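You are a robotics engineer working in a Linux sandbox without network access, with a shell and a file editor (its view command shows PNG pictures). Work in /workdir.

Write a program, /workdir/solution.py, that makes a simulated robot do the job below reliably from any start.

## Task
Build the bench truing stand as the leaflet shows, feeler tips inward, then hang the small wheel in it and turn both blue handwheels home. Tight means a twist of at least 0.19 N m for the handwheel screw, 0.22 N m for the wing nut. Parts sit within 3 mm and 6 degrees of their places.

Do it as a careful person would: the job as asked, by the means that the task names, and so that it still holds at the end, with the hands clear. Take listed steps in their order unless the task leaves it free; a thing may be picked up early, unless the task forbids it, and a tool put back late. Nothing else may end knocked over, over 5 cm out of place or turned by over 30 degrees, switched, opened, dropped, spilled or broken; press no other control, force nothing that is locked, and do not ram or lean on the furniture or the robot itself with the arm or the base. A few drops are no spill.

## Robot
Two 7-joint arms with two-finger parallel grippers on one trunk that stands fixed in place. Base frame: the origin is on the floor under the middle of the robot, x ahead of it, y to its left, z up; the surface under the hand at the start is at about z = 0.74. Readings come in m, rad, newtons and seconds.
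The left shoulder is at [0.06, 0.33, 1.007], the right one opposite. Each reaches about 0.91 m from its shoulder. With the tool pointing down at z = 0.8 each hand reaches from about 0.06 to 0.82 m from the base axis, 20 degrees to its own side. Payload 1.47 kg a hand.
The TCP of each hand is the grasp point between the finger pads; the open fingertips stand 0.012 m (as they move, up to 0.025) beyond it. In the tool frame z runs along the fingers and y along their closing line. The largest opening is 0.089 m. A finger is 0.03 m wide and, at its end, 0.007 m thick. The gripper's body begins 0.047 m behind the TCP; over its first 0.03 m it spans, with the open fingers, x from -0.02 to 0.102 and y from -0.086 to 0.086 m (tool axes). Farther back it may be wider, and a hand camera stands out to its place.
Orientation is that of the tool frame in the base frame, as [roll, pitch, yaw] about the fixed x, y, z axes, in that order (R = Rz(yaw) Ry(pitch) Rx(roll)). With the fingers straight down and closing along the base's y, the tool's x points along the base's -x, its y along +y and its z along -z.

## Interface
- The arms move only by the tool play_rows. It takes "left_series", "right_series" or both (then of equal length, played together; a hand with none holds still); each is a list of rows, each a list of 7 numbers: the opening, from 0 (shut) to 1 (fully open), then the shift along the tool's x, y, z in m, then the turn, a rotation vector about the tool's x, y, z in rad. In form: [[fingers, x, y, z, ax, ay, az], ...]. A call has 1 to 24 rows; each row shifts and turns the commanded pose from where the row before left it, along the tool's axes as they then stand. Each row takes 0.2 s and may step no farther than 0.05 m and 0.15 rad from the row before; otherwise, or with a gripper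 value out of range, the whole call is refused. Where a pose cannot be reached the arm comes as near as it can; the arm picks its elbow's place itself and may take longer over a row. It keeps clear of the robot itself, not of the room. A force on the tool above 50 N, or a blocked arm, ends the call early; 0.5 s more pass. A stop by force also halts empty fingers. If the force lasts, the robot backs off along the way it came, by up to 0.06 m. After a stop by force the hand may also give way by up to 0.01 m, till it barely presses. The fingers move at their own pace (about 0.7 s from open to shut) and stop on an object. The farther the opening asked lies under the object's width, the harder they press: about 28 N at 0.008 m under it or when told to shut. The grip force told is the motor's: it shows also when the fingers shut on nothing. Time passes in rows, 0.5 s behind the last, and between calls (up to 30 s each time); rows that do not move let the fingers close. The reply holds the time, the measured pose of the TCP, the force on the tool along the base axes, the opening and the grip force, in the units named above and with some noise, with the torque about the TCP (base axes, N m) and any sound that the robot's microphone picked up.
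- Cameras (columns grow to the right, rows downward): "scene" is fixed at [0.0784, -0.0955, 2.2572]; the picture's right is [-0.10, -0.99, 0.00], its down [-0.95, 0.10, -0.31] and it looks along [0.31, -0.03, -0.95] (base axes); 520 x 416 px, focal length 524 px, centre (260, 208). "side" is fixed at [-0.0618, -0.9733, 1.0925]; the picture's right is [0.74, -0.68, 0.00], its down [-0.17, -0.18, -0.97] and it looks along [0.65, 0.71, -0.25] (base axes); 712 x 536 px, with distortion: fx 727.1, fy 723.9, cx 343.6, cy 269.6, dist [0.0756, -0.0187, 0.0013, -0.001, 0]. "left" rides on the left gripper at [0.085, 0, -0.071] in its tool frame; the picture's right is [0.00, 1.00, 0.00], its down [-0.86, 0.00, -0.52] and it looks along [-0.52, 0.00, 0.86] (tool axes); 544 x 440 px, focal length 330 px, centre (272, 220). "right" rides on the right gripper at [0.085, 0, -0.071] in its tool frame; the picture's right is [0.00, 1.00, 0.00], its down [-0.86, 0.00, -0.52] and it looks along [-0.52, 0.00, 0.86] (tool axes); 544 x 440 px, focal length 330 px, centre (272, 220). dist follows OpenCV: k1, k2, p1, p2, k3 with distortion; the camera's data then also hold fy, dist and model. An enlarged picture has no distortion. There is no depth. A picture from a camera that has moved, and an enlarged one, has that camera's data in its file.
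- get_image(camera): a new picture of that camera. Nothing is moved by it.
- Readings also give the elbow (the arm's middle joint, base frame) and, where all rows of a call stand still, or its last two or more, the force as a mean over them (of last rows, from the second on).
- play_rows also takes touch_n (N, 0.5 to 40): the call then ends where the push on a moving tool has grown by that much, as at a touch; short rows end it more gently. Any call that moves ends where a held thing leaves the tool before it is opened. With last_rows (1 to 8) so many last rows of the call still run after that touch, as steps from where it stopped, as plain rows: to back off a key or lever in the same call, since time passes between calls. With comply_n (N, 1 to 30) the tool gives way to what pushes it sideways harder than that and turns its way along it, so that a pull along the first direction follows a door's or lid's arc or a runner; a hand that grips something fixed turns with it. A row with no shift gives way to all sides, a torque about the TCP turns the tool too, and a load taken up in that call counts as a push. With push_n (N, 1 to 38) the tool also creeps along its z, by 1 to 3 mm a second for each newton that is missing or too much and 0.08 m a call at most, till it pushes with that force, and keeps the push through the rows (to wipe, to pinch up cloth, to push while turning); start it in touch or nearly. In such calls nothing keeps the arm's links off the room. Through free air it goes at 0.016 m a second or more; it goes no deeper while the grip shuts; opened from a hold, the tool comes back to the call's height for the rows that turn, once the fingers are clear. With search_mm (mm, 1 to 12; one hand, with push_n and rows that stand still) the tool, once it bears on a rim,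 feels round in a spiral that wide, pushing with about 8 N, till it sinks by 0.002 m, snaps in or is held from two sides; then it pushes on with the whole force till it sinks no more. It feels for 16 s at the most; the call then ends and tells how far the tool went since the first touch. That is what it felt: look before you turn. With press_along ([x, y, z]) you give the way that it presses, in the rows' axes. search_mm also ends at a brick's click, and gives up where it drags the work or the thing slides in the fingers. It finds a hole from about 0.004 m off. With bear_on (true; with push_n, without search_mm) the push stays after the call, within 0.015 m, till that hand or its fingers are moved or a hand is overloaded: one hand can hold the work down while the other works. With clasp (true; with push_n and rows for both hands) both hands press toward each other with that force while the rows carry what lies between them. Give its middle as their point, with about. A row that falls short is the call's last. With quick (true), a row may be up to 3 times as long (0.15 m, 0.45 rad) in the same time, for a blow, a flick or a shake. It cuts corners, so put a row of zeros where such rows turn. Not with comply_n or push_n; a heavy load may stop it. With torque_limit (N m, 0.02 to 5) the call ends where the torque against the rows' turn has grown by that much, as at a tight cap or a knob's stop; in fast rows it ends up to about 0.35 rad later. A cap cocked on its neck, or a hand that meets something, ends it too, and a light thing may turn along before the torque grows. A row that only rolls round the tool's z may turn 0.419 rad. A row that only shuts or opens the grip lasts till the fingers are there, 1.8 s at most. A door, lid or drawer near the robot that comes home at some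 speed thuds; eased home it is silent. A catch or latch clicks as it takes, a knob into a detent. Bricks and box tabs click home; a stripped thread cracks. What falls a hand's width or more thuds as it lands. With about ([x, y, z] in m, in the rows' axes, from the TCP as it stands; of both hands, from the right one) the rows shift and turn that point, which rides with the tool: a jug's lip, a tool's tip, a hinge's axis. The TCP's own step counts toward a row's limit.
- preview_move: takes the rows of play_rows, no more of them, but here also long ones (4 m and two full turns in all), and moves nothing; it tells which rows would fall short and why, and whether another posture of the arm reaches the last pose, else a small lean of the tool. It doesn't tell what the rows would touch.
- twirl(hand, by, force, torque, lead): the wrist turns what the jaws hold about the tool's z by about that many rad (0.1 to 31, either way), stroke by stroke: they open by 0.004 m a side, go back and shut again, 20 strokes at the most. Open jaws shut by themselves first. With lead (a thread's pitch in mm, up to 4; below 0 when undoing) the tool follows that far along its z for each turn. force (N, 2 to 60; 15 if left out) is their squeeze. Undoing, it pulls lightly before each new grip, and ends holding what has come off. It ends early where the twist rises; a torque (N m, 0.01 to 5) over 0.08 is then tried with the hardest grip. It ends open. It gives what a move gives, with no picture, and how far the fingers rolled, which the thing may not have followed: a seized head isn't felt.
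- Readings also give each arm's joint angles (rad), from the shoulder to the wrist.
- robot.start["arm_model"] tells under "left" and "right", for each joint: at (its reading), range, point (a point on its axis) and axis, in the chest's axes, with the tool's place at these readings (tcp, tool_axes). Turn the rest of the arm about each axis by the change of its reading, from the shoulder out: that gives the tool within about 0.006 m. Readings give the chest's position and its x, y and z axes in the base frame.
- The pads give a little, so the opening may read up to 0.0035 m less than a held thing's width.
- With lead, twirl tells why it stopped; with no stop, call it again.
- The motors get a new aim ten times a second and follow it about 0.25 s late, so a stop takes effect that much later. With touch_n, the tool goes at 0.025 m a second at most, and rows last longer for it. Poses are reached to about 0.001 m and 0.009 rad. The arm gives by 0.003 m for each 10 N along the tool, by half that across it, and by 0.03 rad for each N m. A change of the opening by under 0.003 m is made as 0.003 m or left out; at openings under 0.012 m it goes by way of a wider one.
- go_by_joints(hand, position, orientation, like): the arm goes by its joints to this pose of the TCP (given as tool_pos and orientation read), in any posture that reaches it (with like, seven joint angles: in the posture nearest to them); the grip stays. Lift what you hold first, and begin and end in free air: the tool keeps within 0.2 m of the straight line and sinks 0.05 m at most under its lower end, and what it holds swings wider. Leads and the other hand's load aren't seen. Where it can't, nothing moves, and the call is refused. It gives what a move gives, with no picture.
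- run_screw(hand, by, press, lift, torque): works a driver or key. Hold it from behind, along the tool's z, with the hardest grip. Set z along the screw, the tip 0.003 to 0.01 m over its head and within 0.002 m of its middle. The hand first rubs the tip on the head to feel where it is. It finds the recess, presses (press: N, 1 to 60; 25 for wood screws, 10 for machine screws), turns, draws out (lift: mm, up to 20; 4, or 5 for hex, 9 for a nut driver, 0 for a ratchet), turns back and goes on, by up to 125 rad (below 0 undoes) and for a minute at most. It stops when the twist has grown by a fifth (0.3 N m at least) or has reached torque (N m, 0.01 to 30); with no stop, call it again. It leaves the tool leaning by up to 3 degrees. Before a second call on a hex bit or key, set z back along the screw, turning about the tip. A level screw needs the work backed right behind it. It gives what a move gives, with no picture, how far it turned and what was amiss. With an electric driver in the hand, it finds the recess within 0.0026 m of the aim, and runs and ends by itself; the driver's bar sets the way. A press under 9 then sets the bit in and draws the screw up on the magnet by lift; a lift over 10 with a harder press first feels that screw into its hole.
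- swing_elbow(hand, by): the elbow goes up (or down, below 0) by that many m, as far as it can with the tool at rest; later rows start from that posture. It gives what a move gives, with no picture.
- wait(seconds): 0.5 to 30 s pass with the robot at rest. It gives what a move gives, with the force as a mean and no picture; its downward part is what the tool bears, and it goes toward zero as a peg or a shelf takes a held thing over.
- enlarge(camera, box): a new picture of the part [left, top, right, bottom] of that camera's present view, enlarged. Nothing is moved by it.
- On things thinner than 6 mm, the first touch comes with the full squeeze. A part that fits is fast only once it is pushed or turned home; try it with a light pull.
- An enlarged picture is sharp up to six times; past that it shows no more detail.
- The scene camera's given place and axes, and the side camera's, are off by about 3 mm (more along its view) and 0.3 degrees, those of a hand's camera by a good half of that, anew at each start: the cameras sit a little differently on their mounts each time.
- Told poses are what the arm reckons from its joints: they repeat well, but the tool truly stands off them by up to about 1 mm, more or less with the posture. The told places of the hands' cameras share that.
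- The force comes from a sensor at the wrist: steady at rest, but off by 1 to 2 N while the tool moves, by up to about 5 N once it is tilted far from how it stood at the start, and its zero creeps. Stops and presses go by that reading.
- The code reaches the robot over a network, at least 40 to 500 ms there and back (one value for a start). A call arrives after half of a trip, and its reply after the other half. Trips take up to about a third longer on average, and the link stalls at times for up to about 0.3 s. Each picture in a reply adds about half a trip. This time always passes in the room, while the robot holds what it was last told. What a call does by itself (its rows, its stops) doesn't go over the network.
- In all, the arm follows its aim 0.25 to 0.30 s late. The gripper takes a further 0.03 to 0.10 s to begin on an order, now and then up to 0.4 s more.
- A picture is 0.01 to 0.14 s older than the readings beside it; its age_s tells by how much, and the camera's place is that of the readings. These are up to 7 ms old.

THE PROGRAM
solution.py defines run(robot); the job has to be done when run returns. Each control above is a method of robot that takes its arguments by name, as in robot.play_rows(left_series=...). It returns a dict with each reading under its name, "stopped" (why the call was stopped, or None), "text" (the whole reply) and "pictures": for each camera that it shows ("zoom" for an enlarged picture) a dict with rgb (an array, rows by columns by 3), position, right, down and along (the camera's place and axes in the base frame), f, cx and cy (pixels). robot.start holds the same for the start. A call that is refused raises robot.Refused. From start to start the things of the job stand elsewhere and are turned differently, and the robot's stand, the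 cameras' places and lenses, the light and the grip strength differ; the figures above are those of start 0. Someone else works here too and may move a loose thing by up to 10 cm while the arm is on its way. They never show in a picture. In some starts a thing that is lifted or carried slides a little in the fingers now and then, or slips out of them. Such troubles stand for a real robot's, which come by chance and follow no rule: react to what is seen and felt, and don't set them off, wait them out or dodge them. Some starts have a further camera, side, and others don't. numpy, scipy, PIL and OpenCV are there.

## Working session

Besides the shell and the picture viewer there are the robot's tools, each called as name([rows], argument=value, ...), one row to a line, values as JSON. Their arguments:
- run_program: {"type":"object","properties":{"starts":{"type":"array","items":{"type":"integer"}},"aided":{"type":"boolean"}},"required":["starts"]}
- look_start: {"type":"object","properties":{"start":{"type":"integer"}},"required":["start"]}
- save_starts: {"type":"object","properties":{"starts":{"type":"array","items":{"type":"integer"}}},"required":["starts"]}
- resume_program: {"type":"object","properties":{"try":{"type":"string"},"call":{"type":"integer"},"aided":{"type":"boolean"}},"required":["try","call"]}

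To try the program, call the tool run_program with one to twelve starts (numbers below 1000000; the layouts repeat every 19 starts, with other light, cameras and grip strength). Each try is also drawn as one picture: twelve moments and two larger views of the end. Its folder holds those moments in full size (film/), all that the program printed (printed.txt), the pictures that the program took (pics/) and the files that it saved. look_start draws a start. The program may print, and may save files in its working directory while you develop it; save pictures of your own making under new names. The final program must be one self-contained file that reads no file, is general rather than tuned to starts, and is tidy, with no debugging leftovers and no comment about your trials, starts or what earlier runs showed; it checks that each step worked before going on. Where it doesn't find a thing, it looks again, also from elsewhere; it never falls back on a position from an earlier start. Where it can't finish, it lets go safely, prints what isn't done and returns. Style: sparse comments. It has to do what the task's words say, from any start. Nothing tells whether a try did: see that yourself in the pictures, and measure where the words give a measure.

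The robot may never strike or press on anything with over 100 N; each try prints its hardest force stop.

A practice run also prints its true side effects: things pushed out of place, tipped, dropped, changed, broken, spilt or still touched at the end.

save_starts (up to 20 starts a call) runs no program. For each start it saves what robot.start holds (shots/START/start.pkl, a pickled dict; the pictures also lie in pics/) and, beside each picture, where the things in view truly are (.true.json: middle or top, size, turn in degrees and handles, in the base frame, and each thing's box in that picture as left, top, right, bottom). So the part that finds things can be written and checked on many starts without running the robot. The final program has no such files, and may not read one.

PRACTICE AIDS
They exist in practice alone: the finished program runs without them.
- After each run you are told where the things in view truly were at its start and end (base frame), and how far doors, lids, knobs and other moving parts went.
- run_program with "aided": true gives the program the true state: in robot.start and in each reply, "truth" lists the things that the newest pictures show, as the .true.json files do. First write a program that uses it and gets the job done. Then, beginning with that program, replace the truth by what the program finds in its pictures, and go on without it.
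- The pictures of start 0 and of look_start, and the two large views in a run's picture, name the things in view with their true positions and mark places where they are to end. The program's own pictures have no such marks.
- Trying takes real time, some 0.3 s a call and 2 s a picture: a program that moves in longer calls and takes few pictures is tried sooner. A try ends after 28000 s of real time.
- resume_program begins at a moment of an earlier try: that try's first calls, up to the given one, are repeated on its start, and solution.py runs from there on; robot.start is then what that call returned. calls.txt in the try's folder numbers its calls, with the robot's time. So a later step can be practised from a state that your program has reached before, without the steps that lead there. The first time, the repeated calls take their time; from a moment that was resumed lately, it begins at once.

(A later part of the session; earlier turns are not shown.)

View /tmp/m.png

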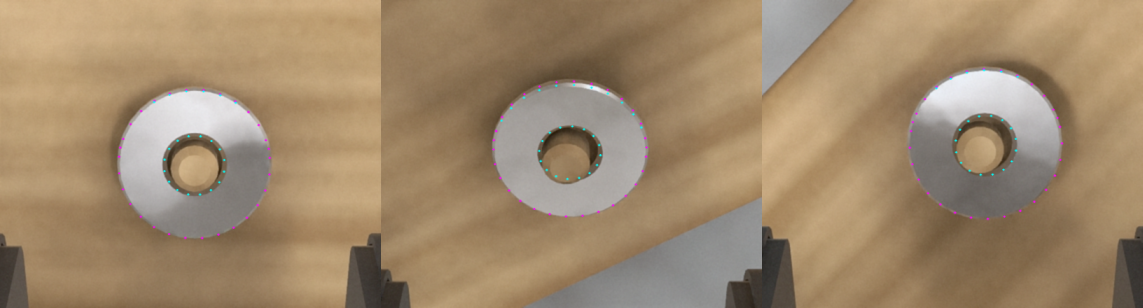

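```bash
cd /workdir; ls; wc -l src/*; cat build.py; cat src/a_head.py src/b_shape.py
```

```text
__pycache__
build.py
dev
lg
mm
mont.py
motion.py
pics
runs
shots
show_truth.py
solution.py
src
start0
   105 src/a_head.py
   147 src/b_shape.py
    32 src/c_hand.py
   198 src/c_parts.py
   164 src/d_vision.py
   167 src/d_wfit.py
    77 src/e_chain.py
   249 src/f_arm.py
   191 src/g_bench.py
   138 src/h_plan.py
   578 src/i_job.py
  2046 total
import sys,glob
parts=[open(f).read().strip('\n') for f in sorted(glob.glob('/workdir/src/[a-z]_*.py'))]
for extra in sys.argv[1:]: parts.append(open(extra).read().strip('\n').replace("json.load(open('/workdir/dev/conf.json'))",repr(__import__('json').load(open('/workdir/dev/conf.json')))))
open('/workdir/solution.py','w').write('\n\n\n'.join(parts)+'\n')
"""Builds the bench truing stand, hangs the wheel in it and turns the handwheels home.

Lengths are in mm and poses are 4x4 matrices in the base frame; only the robot's own calls use metres.
"""
import itertools
from collections import Counter, namedtuple
from contextlib import suppress

import cv2
import numpy as np
from scipy import fft
from scipy.sparse.csgraph import dijkstra
from scipy.spatial.transform import Rotation

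TABLE = 740.0
X, Y, Z = np.eye(3)
PI = np.pi
rad = np.radians
dice = np.random.default_rng(1)


class Trouble(Exception):
    """A step did not work."""


class Slipped(Trouble):
    """A held thing has left the fingers."""


# ---------------------------------------------------------------- poses

def unit(v):
    v = np.asarray(v, float)
    return v / max(np.linalg.norm(v), 1e-9)


def norm(v):
    return float(np.linalg.norm(v))


def pose(p=(0, 0, 0), R=None):
    T = np.eye(4)
    T[:3, 3] = p
    if R is not None:
        T[:3, :3] = R
    return T


def shift(x=0.0, y=0.0, z=0.0):
    return pose((x, y, z))


def turn(axis, angle=1.0):
    return pose(R=Rotation.from_rotvec(np.asarray(axis, float) * angle).as_matrix())


def level(x, y, z, yaw):
    return shift(x, y, z) @ turn(Z, yaw)


def frame(p, z, x):
    z = unit(z)
    x = unit(np.asarray(x) - z * np.dot(x, z))
    return pose(p, np.column_stack([x, np.cross(z, x), z]))


def inv(T):
    return pose(-T[:3, :3].T @ T[:3, 3], T[:3, :3].T)


def apply(T, P):
    return np.asarray(P, float) @ T[:3, :3].T + T[:3, 3]


def rotvec(R):
    return Rotation.from_matrix(R[:3, :3]).as_rotvec()


def yaw_of(v):
    return float(np.arctan2(v[1], v[0]))


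def heading(yaw):
    return np.array([np.cos(yaw), np.sin(yaw), 0.0])


def wrap(a, period=2 * PI):
    return (a + period / 2) % period - period / 2


def angle(a, b):
    return float(np.arccos(np.clip(np.dot(unit(a), unit(b)), -1, 1)))


def moved(T, d):
    return pose(T[:3, 3] + d, T[:3, :3])


def turned(T, rv, point):
    return pose(point) @ turn(rv) @ pose(-np.asarray(point)) @ T


def apart(A, B):
    return norm(A[:3, 3] - B[:3, 3]), norm(rotvec(A[:3, :3].T @ B[:3, :3]))


# ---------------------------------------------------------------- shapes

ALONG_X = frame((0, 0, 0), X, Y)
ALONG_Y = frame((0, 0, 0), -Y, X)


class Piece:
    """A convex solid and its edges: rows of start, end, the two faces' normals, and 'only as outline'."""

    def __init__(self, corners, planes, edges, colour, hull=None):
        self.corners, self.planes, self.edges, self.colour, self.hull = corners, planes, edges, colour, hull


def block(x0, x1, y0, y1, z0, z1):
    """A box, as the matrix that maps the cube from -1 to 1 onto it."""
    return pose(((x0 + x1) / 2, (y0 + y1) / 2, (z0 + z1) / 2), np.diag([x1 - x0, y1 - y0, z1 - z0]) / 2)


def bottom(boxes):
    return np.min(boxes[:, 2, 3] - np.abs(boxes[:, 2, :3]).sum(1))


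def room(moving, fixed, cap=40.0):
    """For each of the moving boxes about the least distance from the fixed ones; below 0 where they overlap."""
    A, B = (np.ascontiguousarray(M.reshape(-1, 4, 4)[:, :3].transpose(1, 2, 0), np.float32) for M in (moving, fixed))
    least, near = np.full(A.shape[2], cap, np.float32), True
    for a, b in zip(A, B):
        near = near & (np.abs(a[3, :, None] - b[3]) - np.abs(b[:3]).sum(0) < cap + np.abs(a[:3]).sum(0)[:, None])
    i, j = np.nonzero(near)
    A, B = A[..., i], B[..., j]
    a, b = np.linalg.norm(A[:, :3], axis=0), np.linalg.norm(B[:, :3], axis=0)
    R = np.einsum('kin,kjn->ijn', A[:, :3] / a, B[:, :3] / b)
    t, S = np.einsum('kin,kn->in', A[:, :3] / a, B[:, 3] - A[:, 3]), np.abs(R)
    faces = np.maximum(np.abs(t) - a - (S * b).sum(1), np.abs((R * t[:, None]).sum(0)) - b - (S * a[:, None]).sum(0))
    p, q, a, t = [1, 2, 0], [2, 0, 1], a[:, None], t[:, None]
    edges = np.abs(t[q] * R[p] - t[p] * R[q]) - a[p] * S[q] - a[q] * S[p] - b[p] * S[:, q] - b[q] * S[:, p]
    edges = np.where(S < 0.999, edges / np.sqrt(np.maximum(1 - S * S, 1e-3)), -1e3)
    np.minimum.at(least, i, np.maximum(faces.max(0), edges.max((0, 1))))
    return least.reshape(moving.shape[:-2])


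def prism(outline, z0, z1, colour, T=None, taper=1.0, upper=None, smooth=False, drawn=True):
    T = np.eye(4) if T is None else T
    outline = np.asarray(outline, float)
    n, middle, after = len(outline), outline.mean(0), np.roll(outline, -1, 0)
    upper = middle + (outline - middle) * taper if upper is None else np.asarray(upper, float)
    if np.sum(outline[:, 0] * after[:, 1] - outline[:, 1] * after[:, 0]) < 0:
        outline, upper = outline[::-1], upper[::-1]
    low, top = apply(T, np.c_[outline, np.full(n, z0)]), apply(T, np.c_[upper, np.full(n, z1)])
    low2, top2 = np.roll(low, -1, 0), np.roll(top, -1, 0)
    sides = np.cross(low2 - low, top - low)
    sides /= np.linalg.norm(sides, axis=1)[:, None]
    up = np.tile(T[:3, 2], (n, 1))
    normals, on = np.vstack([sides, -up[0], up[0]]), np.vstack([low, low[0], top[0]])
    edges = np.vstack([np.c_[low, low2, sides, -up, np.zeros(n)], np.c_[top, top2, sides, up, np.zeros(n)],
                       np.c_[low, top, sides, np.roll(sides, 1, 0), np.full(n, smooth)]])
    (x0, y0), (x1, y1) = outline.min(0), outline.max(0)
    return Piece(np.vstack([low, top]), np.c_[normals, np.sum(normals * on, 1)], edges[:3 * n * drawn], colour,
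                 T @ block(x0, x1, y0, y1, z0, z1))


def oblong(x0, x1, y0, y1):
    return [(x0, y0), (x1, y0), (x1, y1), (x0, y1)]


def box(x0, x1, y0, y1, z0, z1, colour, **more):
    return prism(oblong(x0, x1, y0, y1), z0, z1, colour, **more)


def circle(r, n, x=0.0, y=0.0, phase=0.0):
    a = phase + np.arange(n) * 2 * PI / n
    return np.c_[x + r * np.cos(a), y + r * np.sin(a)]


def rod(r, z0, z1, colour, x=0.0, y=0.0, n=20, **more):
    return prism(circle(r * (1 + 3.3 / n ** 2), n, x, y), z0, z1, colour, smooth=True, **more)


def mark(outline, z, colour, T=None, facing=1):
    """The rim of a hole in a flat face."""
    T = np.eye(4) if T is None else T
    a = apply(T, np.c_[outline, np.full(len(outline), z)])
    up = np.tile(facing * T[:3, 2], (len(a), 1))
    return Piece(a[:0], None, np.c_[a, np.roll(a, -1, 0), up, up, np.zeros(len(a))], colour)


def hoop(r0, r1, half, colour, n=36):
    pieces, a = [], np.arange(n + 1) * 2 * PI / n
    grow = 1 + 3.3 / n ** 2
    for i in range(n):
        u, v = np.array([np.cos(a[i:i + 2]), np.sin(a[i:i + 2])]).T * grow
        piece = prism([r0 * u, r1 * u, r1 * v, r0 * v], -half, half, colour)
        piece.edges = piece.edges[[1, 3, 5, 7]]
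        pieces.append(piece)
    return pieces


class Shape:
    """A thing made of convex pieces, with points along its edges."""

    def __init__(self, pieces, step=4.0):
        self.solids = [p for p in pieces if p.planes is not None]
        self.planes = np.vstack([p.planes for p in self.solids])
        self.starts = np.cumsum([0] + [len(p.planes) for p in self.solids[:-1]])
        self.corners = np.vstack([p.corners for p in self.solids])
        self.middle = (self.corners.min(0) + self.corners.max(0)) / 2
        self.radius = np.linalg.norm(self.corners - self.middle, axis=1).max()
        self.colour = pieces[0].colour
        main = np.vstack([p.corners for p in self.solids if p.colour == self.colour])
        self.core = (main.min(0) + main.max(0)) / 2
        edges = np.vstack([p.edges for p in pieces])
        colours = np.concatenate([[p.colour] * len(p.edges) for p in pieces])
        length = np.linalg.norm(edges[:, 3:6] - edges[:, :3], axis=1)
        count = np.maximum(1, np.round(length / step)).astype(int)
        self.index = np.repeat(np.arange(len(edges)), count)
        self.share = np.concatenate([(np.arange(k) + 0.5) / k for k in count])
        e = edges[self.index]
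        P, n1, n2 = e[:, :3] + self.share[:, None] * (e[:, 3:6] - e[:, :3]), e[:, 6:9], e[:, 9:12]
        sharp = np.sum(n1 * n2, 1) < 0.5
        beyond = self.depth(P + 0.4 * (n1 + n2)) < 0
        seam = (self.depth(P + 0.4 * n1 - 0.15 * n2) < 0) | (self.depth(P + 0.4 * n2 - 0.15 * n1) < 0)
        keep = ~(sharp & seam & ~beyond) & (self.depth(P) > -0.3)
        self.index, self.share, e = self.index[keep], self.share[keep], e[keep]
        self.points, self.n1, self.n2, self.smooth = P[keep], n1[keep], n2[keep], e[:, 12] > 0
        self.tangents = (e[:, 3:6] - e[:, :3]) / length[self.index, None]
        self.weights = np.minimum(1.0, (length / count)[self.index] / step)
        self.colours = colours[self.index]

    def depth(self, P):
        """About the distance of each point from the surface; below 0 inside."""
        d = P @ self.planes[:, :3].T - self.planes[:, 3]
        return np.maximum.reduceat(d, self.starts, axis=1).min(1)

    def hides(self, eye, P):
        ray = P - eye
        t = np.clip(ray @ (self.middle - eye) / np.sum(ray * ray, 1), 0, 1)
        near = np.linalg.norm(eye + t[:, None] * ray - self.middle, axis=1) < self.radius
        hidden = np.zeros(len(P), bool)
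        if near.any():
            rate = (ray[near] @ self.planes[:, :3].T).astype(np.float32)
            t = (self.planes[:, 3] - self.planes[:, :3] @ eye).astype(np.float32) / np.where(rate == 0, 1e-9, rate)
            enter = np.maximum.reduceat(np.where(rate < 0, t, 0), self.starts, axis=1)
            leave = np.minimum.reduceat(np.where(rate >= 0, t, 1), self.starts, axis=1)
            hidden[near] = (enter < leave).any(1)
        return hidden
```

```bash
cd /workdir; cat src/c_hand.py src/c_parts.py
```

```text
# ---------------------------------------------------------------- the hand

WIDEST = 88.8
MOUNT = frame((85, 0, -71), (-0.518, 0, 0.8553), Y)
FINGER = Shape([box(-14.6, 14.6, 0, 2.24, -46, -3.5, 'black'),
                box(-14.6, 14.6, 0, 2.24, -3.5, -1.6, 'black', upper=oblong(-12.7, 12.7, 0, 2.24)),
                box(-15.26, 15.26, 2.24, 8.47, -47, -2.3, 'black', upper=oblong(-15.26, 15.26, 2.24, 6.88)),
                box(-15.26, 15.26, 2.24, 6.88, -2.3, 0, 'black', upper=oblong(-13, 13, 2.24, 6.88)),
                box(-7.1, 7.1, 2.24, 14.15, -47, -11.4, 'black'),
                box(-17, 17, -1, 30, -80, -46, 'black', drawn=False)], 2.0)
FINGER_ROOM = Shape([box(-17, 17, -1, 9.5, -50, 1, 'black'), box(-9, 9, 0, 16, -50, -9, 'black'),
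                     box(-18, 18, -1, 50, -85, -46, 'black')], 50)


def tip(gap):
    """How far the fingertips stand beyond the TCP."""
    return np.sqrt(55 ** 2 - (gap / 2 - 8.935) ** 2) - 30.04


def fingers(gap, shape=FINGER):
    return [(shape, turn(Z, a) @ shift(0, gap / 2, tip(gap))) for a in (0, PI)]


def hand_hull(gap):
    """Boxes round the hand; the first four are the fingers, the others carry a margin."""
    t, a, knuckle = tip(gap), gap / 2, 54 + 0.45 * gap - 0.0009 * gap ** 2
    pair = [block(-15.3, 15.3, a, a + 7.5, t - 47, t), block(-7, 7, a, a + 14, t - 47, t - 11)]
    return np.array([*pair, *(turn(Z, PI) @ pair),
                     block(-16, 16, -a - 25, a + 25, -60, t - 47), block(-12, 12, -knuckle, knuckle, -90, t - 55),
                     block(-27, 27, -52, 52, -120, -45), block(-38, 38, -48, 48, -180, -100),
                     block(-57, 0, -18, 18, -118, -78), block(-41, 41, -41, 41, -292, -180),
                     MOUNT @ block(-15, 15, -15, 15, -27, 3), block(30, 88, -8, 8, -127, -84)])
# ---------------------------------------------------------------- the parts

class Kind:
    """A sort of thing: its shape, how it can lie, which turns leave it alike, and how it can be held."""

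    def __init__(self, name, pieces, step, ups=(Z,), stored=None, parks=(), twins=(np.eye(4),), grips=(), centre=None,
                 hull=None, lift=30.0, sway=0.0, hangs=False, thread=None, phases=(np.eye(4),)):
        self.name, self.shape, self.twins = name, Shape(pieces, step), np.array(twins)
        self.stored, self.lift, self.sway, self.round = stored, lift, sway, len(twins) > 2
        self.turns, self.thread, self.phases = self.twins[:2] if hangs else self.twins, thread, phases
        self.hull = np.array([p.hull for p in self.shape.solids] if hull is None else hull)
        self.centre = self.shape.middle if centre is None else np.array(centre, float)
        self.rests, self.parks = [self.resting(up) for up in ups], [self.resting(up) for up in parks]
        if stored:
            self.rests.insert(0, moved(self.resting(stored[0]), stored[1] * Z))
        self.grips = [g for g in grips if room(g.pose @ hand_hull(g.width + g.slack), self.hull).min() > 0 or self.round]

    def nearest(self, T, U):
        """That twin of the pose T which is turned most like U."""
        twins = T @ self.twins
        T = twins[np.argmax(np.sum(twins[:, :3, :3] * U[:3, :3], (1, 2)))]
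        return frame(T[:3, 3], T[:3, 2], U[:3, 0]) if self.round else T

    def plain(self, T):
        """The pose, without the roll of a thing that lies on its side and is free to roll."""
        if self.round and abs(T[2, 2]) < 0.97:
            return frame(T[:3, 3], T[:3, 2], Z)
        return frame(T[:3, 3], T[:3, 2], T[:3, 0] * (1, 1, 0)) if self.sway and abs(T[2, 1]) > 0.7 else T

    def alike(self, T, U, off, twist):
        core = pose(self.shape.core)
        return np.all(np.less(apart(self.nearest(T, U) @ core, U @ core), (off, twist)))

    def resting(self, up):
        """Its pose on the plane z = 0, with that direction of its own upward."""
        T = inv(frame(self.shape.core, up, X if abs(unit(up)[0]) < 0.7 else Z))
        return moved(T, -apply(T, self.shape.corners)[:, 2].min() * Z)


class Grip:
    """The tool's pose in the frame of a thing. Only one that `mounts` it suits its place on the stand."""

    def __init__(self, at, width, depth, cost, mounts, slack):
        self.pose, self.width, self.depth, self.cost, self.mounts, self.slack = at, width, depth, cost, mounts, slack


# The twist to aim for, the strokes in steps of ten degrees, and how far the open hand draws back between strokes.
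Thread = namedtuple('Thread', 'lead travel twist strokes clear')


def grips(point, closing, down, width, depth, pitches=(0,), leans=(0,), cost=0.0, mounts=True, slack=14.0, edge=None):
    """Grips whose fingertips reach `depth` past the point.

    With `edge`, the point lies that far off the pads' middle, and it is their lowest corner that reaches so deep.
    """
    out = []
    for pitch, lean, y in itertools.product(rad(pitches), rad(leans), (closing, -closing)):
        z = apply(turn(closing, pitch), down)
        at = frame(point, z, np.cross(y, z)) @ turn(X, lean)
        aside, reach = 0.0, depth
        if edge is not None:
            aside = -edge * (np.sign(np.dot(at[:3, 0], down)) if pitch else np.dot(y, closing))
            reach = (depth - (15.3 - edge) * abs(np.sin(pitch))) / np.cos(pitch)
        out.append(Grip(at @ shift(aside, 0, reach - tip(width)), width, depth, cost + 4 * abs(lean), mounts, slack))
    return out


def tilted(a, b, degrees):
    return a * np.cos(rad(degrees)) + b * np.sin(rad(degrees))


def spins(n):
    return [turn(Z, 2 * PI * k / n) for k in range(n)]


STUDS = ((-150, 60), (150, 60), (0, -80))
POSTS = [(x, y, 46) for x, y in STUDS] + [(x, y, 37) for x, y in ((-105, 60), (105, 60), (0, -40))]
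PLATE, FOOT = 26.0, 32.0

BASE = Kind('base', [
    box(-180, 180, 30, 90, 20, 25.3, 'green'), box(-25, 25, -100, 30, 20, 25.3, 'green'),
    box(-50, 50, -15, 15, 20, 25.3, 'green'), box(-189.5, 189.5, -109.5, 109.5, 0, 20, 'wood'),
    *(rod(2.8, 25.3, top, 'steel', x, y, 6, drawn=False) for x, y, top in POSTS)], 8)
POST_SHAPES = [(Shape([rod(4, 25.3, top - 2, 'steel', n=16), rod(4, top - 2, top, 'steel', n=16, taper=0.75)], 1.0),
                shift(x, y)) for x, y, top in POSTS]

LEAN = shift(0, 0, 1) @ turn(Y, rad(31))
LEAFLET = Kind('leaflet', [box(0, 2, -210, 210, 0, 308, 'paper', T=LEAN)], 15,
               hull=[LEAN @ block(-3, 5, -212, 212, 0, 311), LEAN @ block(0, 90, -140, 140, 0, 311),
                     block(60, 190, -140, 140, 0, 100), block(0, 190, -212, 212, 0, 4)])

CUPS, PEGS = [(-82.5, y) for y in (-28, 28)], [(x, y) for x in (-25, 30, 85) for y in (-28, 28)]
TRAY = Kind('tray', [
    box(-110, 110, -57.5, 57.5, 0, 10, 'wood'), *(rod(11, 10, 28, 'wood', x, y, 8, drawn=False) for x, y in CUPS),
    *(rod(3.5, 10, 21, 'wood', x, y, 6, drawn=False) for x, y in PEGS)], 8)

CRADLE = Kind('cradle', [box(-30, 62, -30, 30, 0, 4, 'wood'), box(10, 57, -21, 21, 4, 36, 'wood')], 8)

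CHOCK = Kind('chock', [box(-51, 51, -76, 76, 0, 10, 'wood'), box(-27, 27, -70, 70, 10, 43, 'wood')], 8)

UPRIGHT = Kind('upright', [
    box(-88, 22, -20, 20, 0, 5.7, 'green'), box(-73.6, -68.5, -12.9, 12.9, 5.7, 137.5, 'green'),
    prism(circle(14.4, 6, 0, 150), -80, -62.4, 'green', ALONG_X), box(-103, -97.2, -17.8, 17.8, 118, 145.4, 'green'),
    box(-102.9, -73.6, -12.7, 12.7, 112, 118, 'green'),
    *(box(-103, -97.2, s * 4.6, s * 17.8, 145.4, 151.8, 'green') for s in (1, -1)),
    *(box(-103, -97.2, s * 4.6, s * 17.8, 151.8, 165.7, 'green', upper=oblong(-99.3, -97.1, s * 14, s * 18))
      for s in (1, -1)),
    *(mark(circle(4.55, 12, x), 5.7, 'green') for x in (0, -45)),
    mark(circle(7.1, 16, 0, 150), -62.4, 'green', ALONG_X)], 4,
    ups=(Z, Y, -Y, tilted(X, Z, 7), tilted(-X, -Z, 27)), parks=(Z,), centre=(-62, 0, 75),
    grips=grips((-82.7, 0, 145), X, -Z, 40.6, 17, (0, -15, 15, -30, 30, -45, 45, -60, 60))
    + grips((-71, 0, 85), Y, -Z, 25.8, 10, (-110, -90, -70, -55, 55, 70, 90, 110), cost=1, mounts=False))

BAR = Kind('gauge bar', [
    box(-13.9, 13.9, -16, 68, 0, 5.2, 'black'), box(-45.9, 45.9, 68, 91.6, 0, 5.2, 'black'),
    *(box(x - 9.6, x + 9.6, 70.4, 89.6, 5.2, 21.3, 'black') for x in (-35, 35)),
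    *(mark(circle(7.6, 4, x, 80, PI / 4), 21.3, 'black') for x in (-35, 35)),
    *(mark(circle(4.65, 12, 0, y), 5.2, 'black') for y in (0, 40))], 3,
    ups=(Z, tilted(-Z, Y, 10)), parks=(Z,), centre=(0, 58, 5),
    grips=grips((0, 22, 5), X, -Z, 28, 4.2) + grips((0, 50, 5), X, -Z, 28, 4.2, cost=2)
    + sum((grips((x, 80, 17), X, -Z, 20, 4, (0, -15, 15, -25, 25), cost=4) for x in (-35, 35)), []))

WASHER = Kind('washer', [rod(11.75, 0.6, 1.8, 'steel', n=28), rod(11, 0, 0.6, 'steel', n=8, drawn=False),
                         mark(circle(4.8, 16), 1.8, 'steel')], 2,
              stored=(Z, 18), twins=spins(24), hull=[block(-12, 12, -12, 12, 0, 2)],
              grips=grips((0, 0, 1), Y, -Z, 24, 4, slack=12)
              + grips((0, 0, 1), Y, -Z, 24, 5.5, (10, 20), cost=0.5, slack=12, edge=7)
              + grips((0, 0, 1), Y, -Z, 24, 0.4, cost=4, slack=8))

WING = np.array([(7, 2.5), (12, 4.2), (19.8, 14.1), (18.9, 20.7), (13.1, 21.65), (6.1, 11)])
NUT = Kind('wing nut', [
    rod(7.8, 0, 11, 'brass'), mark(circle(4.7, 12), 0, 'brass', facing=-1), mark(circle(4.7, 12), 11, 'brass'),
    *(prism(WING * (s, 1), -1.57, 1.57, 'brass', ALONG_Y) for s in (1, -1))], 1.5,
    ups=(Y, tilted(Y, X, 15), tilted(Y, -X, 15), Z, tilted(Y, -Z, 32), -Z), parks=(Z, Y),
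    hull=[block(-7.8, 7.8, -7.8, 7.8, 0, 11), *(spins(2) @ turn(Y, rad(38)) @ block(-3, 7, -1.6, 1.6, 6.3, 28))],
    twins=spins(2), centre=(0, 0, 8), sway=0.42, thread=Thread(1.25, 10.8, 0.33, (18,), 11),
    grips=grips((0, 0, 17), Y, -Z, 3.1, 3.5, slack=11)
    + grips((0, 0, 21), X, -Y, 39.6, 6.9, mounts=False, slack=11)
    + grips((0, 0, 21), X, -Y, 39.4, 6.9, leans=(-5, 5, -10, 10, -15, 15), cost=0.5, mounts=False, slack=11)
    + grips((0, 0, 17.4), X, -Y, 39.6, 6.9, (0, -10, 10, -20, 20, -30, 30), cost=1, mounts=False, slack=8, edge=9)
    + grips((0, 0, 10.8), Z, -Y, 21.6, 6.9, leans=(0, -7, 7, -15, 15), cost=1, mounts=False, slack=9)
    + grips((0, 0, 5.5), Z, -Y, 11, -3, leans=(0, -10, 10), cost=5, mounts=False, slack=8)
    + sum((grips((s * 3.9, 0, 11.9), tilted(s * X, Z, 38), -Y, 34.4, 6.9, (0, -10, 10, -20, 20, -30, 30), cost=2,
                 mounts=False, slack=9, edge=6) for s in (1, -1)), []))

FEELER = Kind('feeler', [
    box(-4.8, 4.8, -4.8, 4.8, 0, 69.6, 'red'), rod(3, 4.8, 14, 'steel', 0, 61, 10, T=ALONG_X),
    rod(3, 14, 18.5, 'steel', 0, 61, 10, T=ALONG_X, taper=0.3)], 2.5,
    ups=(Z, Y, -Y, X, tilted(-X, Z, 12)), parks=(Z,), centre=(0, 0, 35), lift=35.0,
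    grips=[g for g in grips((0, 0, 60), Y, -Z, 10, 10, (0, -15, 15, -30, 30, -45, 45))
           if angle((g.pose @ MOUNT)[:3, 3] - 60 * Z, Z) > 0.4]
    + grips((0, 0, 40), X, -Z, 10, 4, (-90, 90), cost=1, mounts=False))

LOBES = circle(1, 42) * (26.4 + 1.58 * np.cos(np.arange(42) * PI / 3))[:, None]
SCREW = Kind('handwheel', [
    prism(LOBES, -7, 7, 'blue', smooth=True), rod(8.9, 7, 9.2, 'blue', n=12), rod(6.6, 9.2, 47.5, 'any', n=16),
    rod(6.33, 47.5, 62, 'any', n=16), mark(circle(20, 24), -7, 'blue', facing=-1)], 3,
    ups=(tilted(X, -Z, 20), Z), stored=(X, 5.7), twins=spins(14), centre=(0, 0, 18),
    thread=Thread(1.75, 5.2, 0.3, (30, 26, 22, 18, 13, 9), 0), phases=spins(49)[:7],
    grips=grips((0, 0, 0), Y, Z, 54, 8, (0, -25, 25, -35, 35, -50, 50, -70, 70, -90, 90)))

WHEEL = Kind('wheel', [
    *hoop(101.8, 107, 12.7, 'black'), *hoop(98.7, 102.5, 7.8, 'black'), rod(11, -26, 26, 'any', n=12),
    *(rod(14.5, z, z + 8.6, 'any', n=12) for z in (26, -34.6)), rod(7.5, -45.3, 45.3, 'any', n=8),
    rod(3.8, -57.7, 57.7, 'any', n=8)], 8,
    ups=(tilted(Z, X, 24),), stored=(X, 10.5), twins=[a @ b for a in spins(18) for b in (np.eye(4), turn(X, PI))],
    hull=[*(T @ block(-104, 104, -28, 28, -13, 13) for T in spins(12)[:6]), block(-21, 21, -21, 21, -35, 35),
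          block(-8, 8, -8, 8, -58, 58)], lift=50.0, hangs=True,
    grips=grips((102, 0, 0), Z, -X, 25.4, 13, (0, -20, 20, -40, 40)))

KIT = {BASE: 1, LEAFLET: 1, TRAY: 1, UPRIGHT: 2, BAR: 1, WASHER: 3, NUT: 3, FEELER: 2, WHEEL: 1, SCREW: 2}
HOLDERS = {SCREW: CRADLE, WHEEL: CHOCK}


class Site:
    """A place on the base. The thing goes in against `axis` and first meets its mate `entry` before its seat.

    It is pushed up to `beyond` past the seat, and falls by `drop` when it is let go. The camera watches `span` round
    the thing's point `focus`; once mounted, the share `seen` of its outline has to show within `play` of the seat.
    """

    def __init__(self, kind, seat, entry, focus, span, axis=Z, beyond=3.5, drop=0.0, seen=0.3, play=4.0):
        self.kind, self.seat, self.entry, self.focus, self.span, self.axis = kind, seat, entry, focus, span, axis
        self.beyond, self.drop, self.seen, self.play = beyond, drop, seen, play
        self.thing, self.done = None, False


def sites():
    """In the leaflet's order."""
    sides = level(-150, 60, PLATE, PI), level(150, 60, PLATE, 0)
    return [*(Site(UPRIGHT, T, 20, (-25, 0, -10), 65, seen=0.12) for T in sides),
            Site(BAR, shift(0, -80, PLATE), 20, (0, 30, -10), 70),
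            *(Site(WASHER, shift(x, y, FOOT + 5), 9, (0, 0, -10), 40, beyond=1.5, drop=5, seen=0.4, play=2.5)
              for x, y in STUDS),
            *(Site(NUT, shift(x, y, 44.5), 0, (0, 0, -5), 40, drop=3, play=7) for x, y in STUDS),
            *(Site(FEELER, level(x, 0, FOOT, yaw), 16, (0, 0, 15), 55) for x, yaw in ((-35, 0), (35, PI))),
            Site(WHEEL, frame((0, 60, PLATE + 150), X, Z), 22, (0, 0, 0), 95),
            *(Site(SCREW, T @ frame((-28.3, 0, 150), -X, Z), 28, (0, 0, 50), 55, T[:3, 0], 1.5, play=7) for T in sides)]
```

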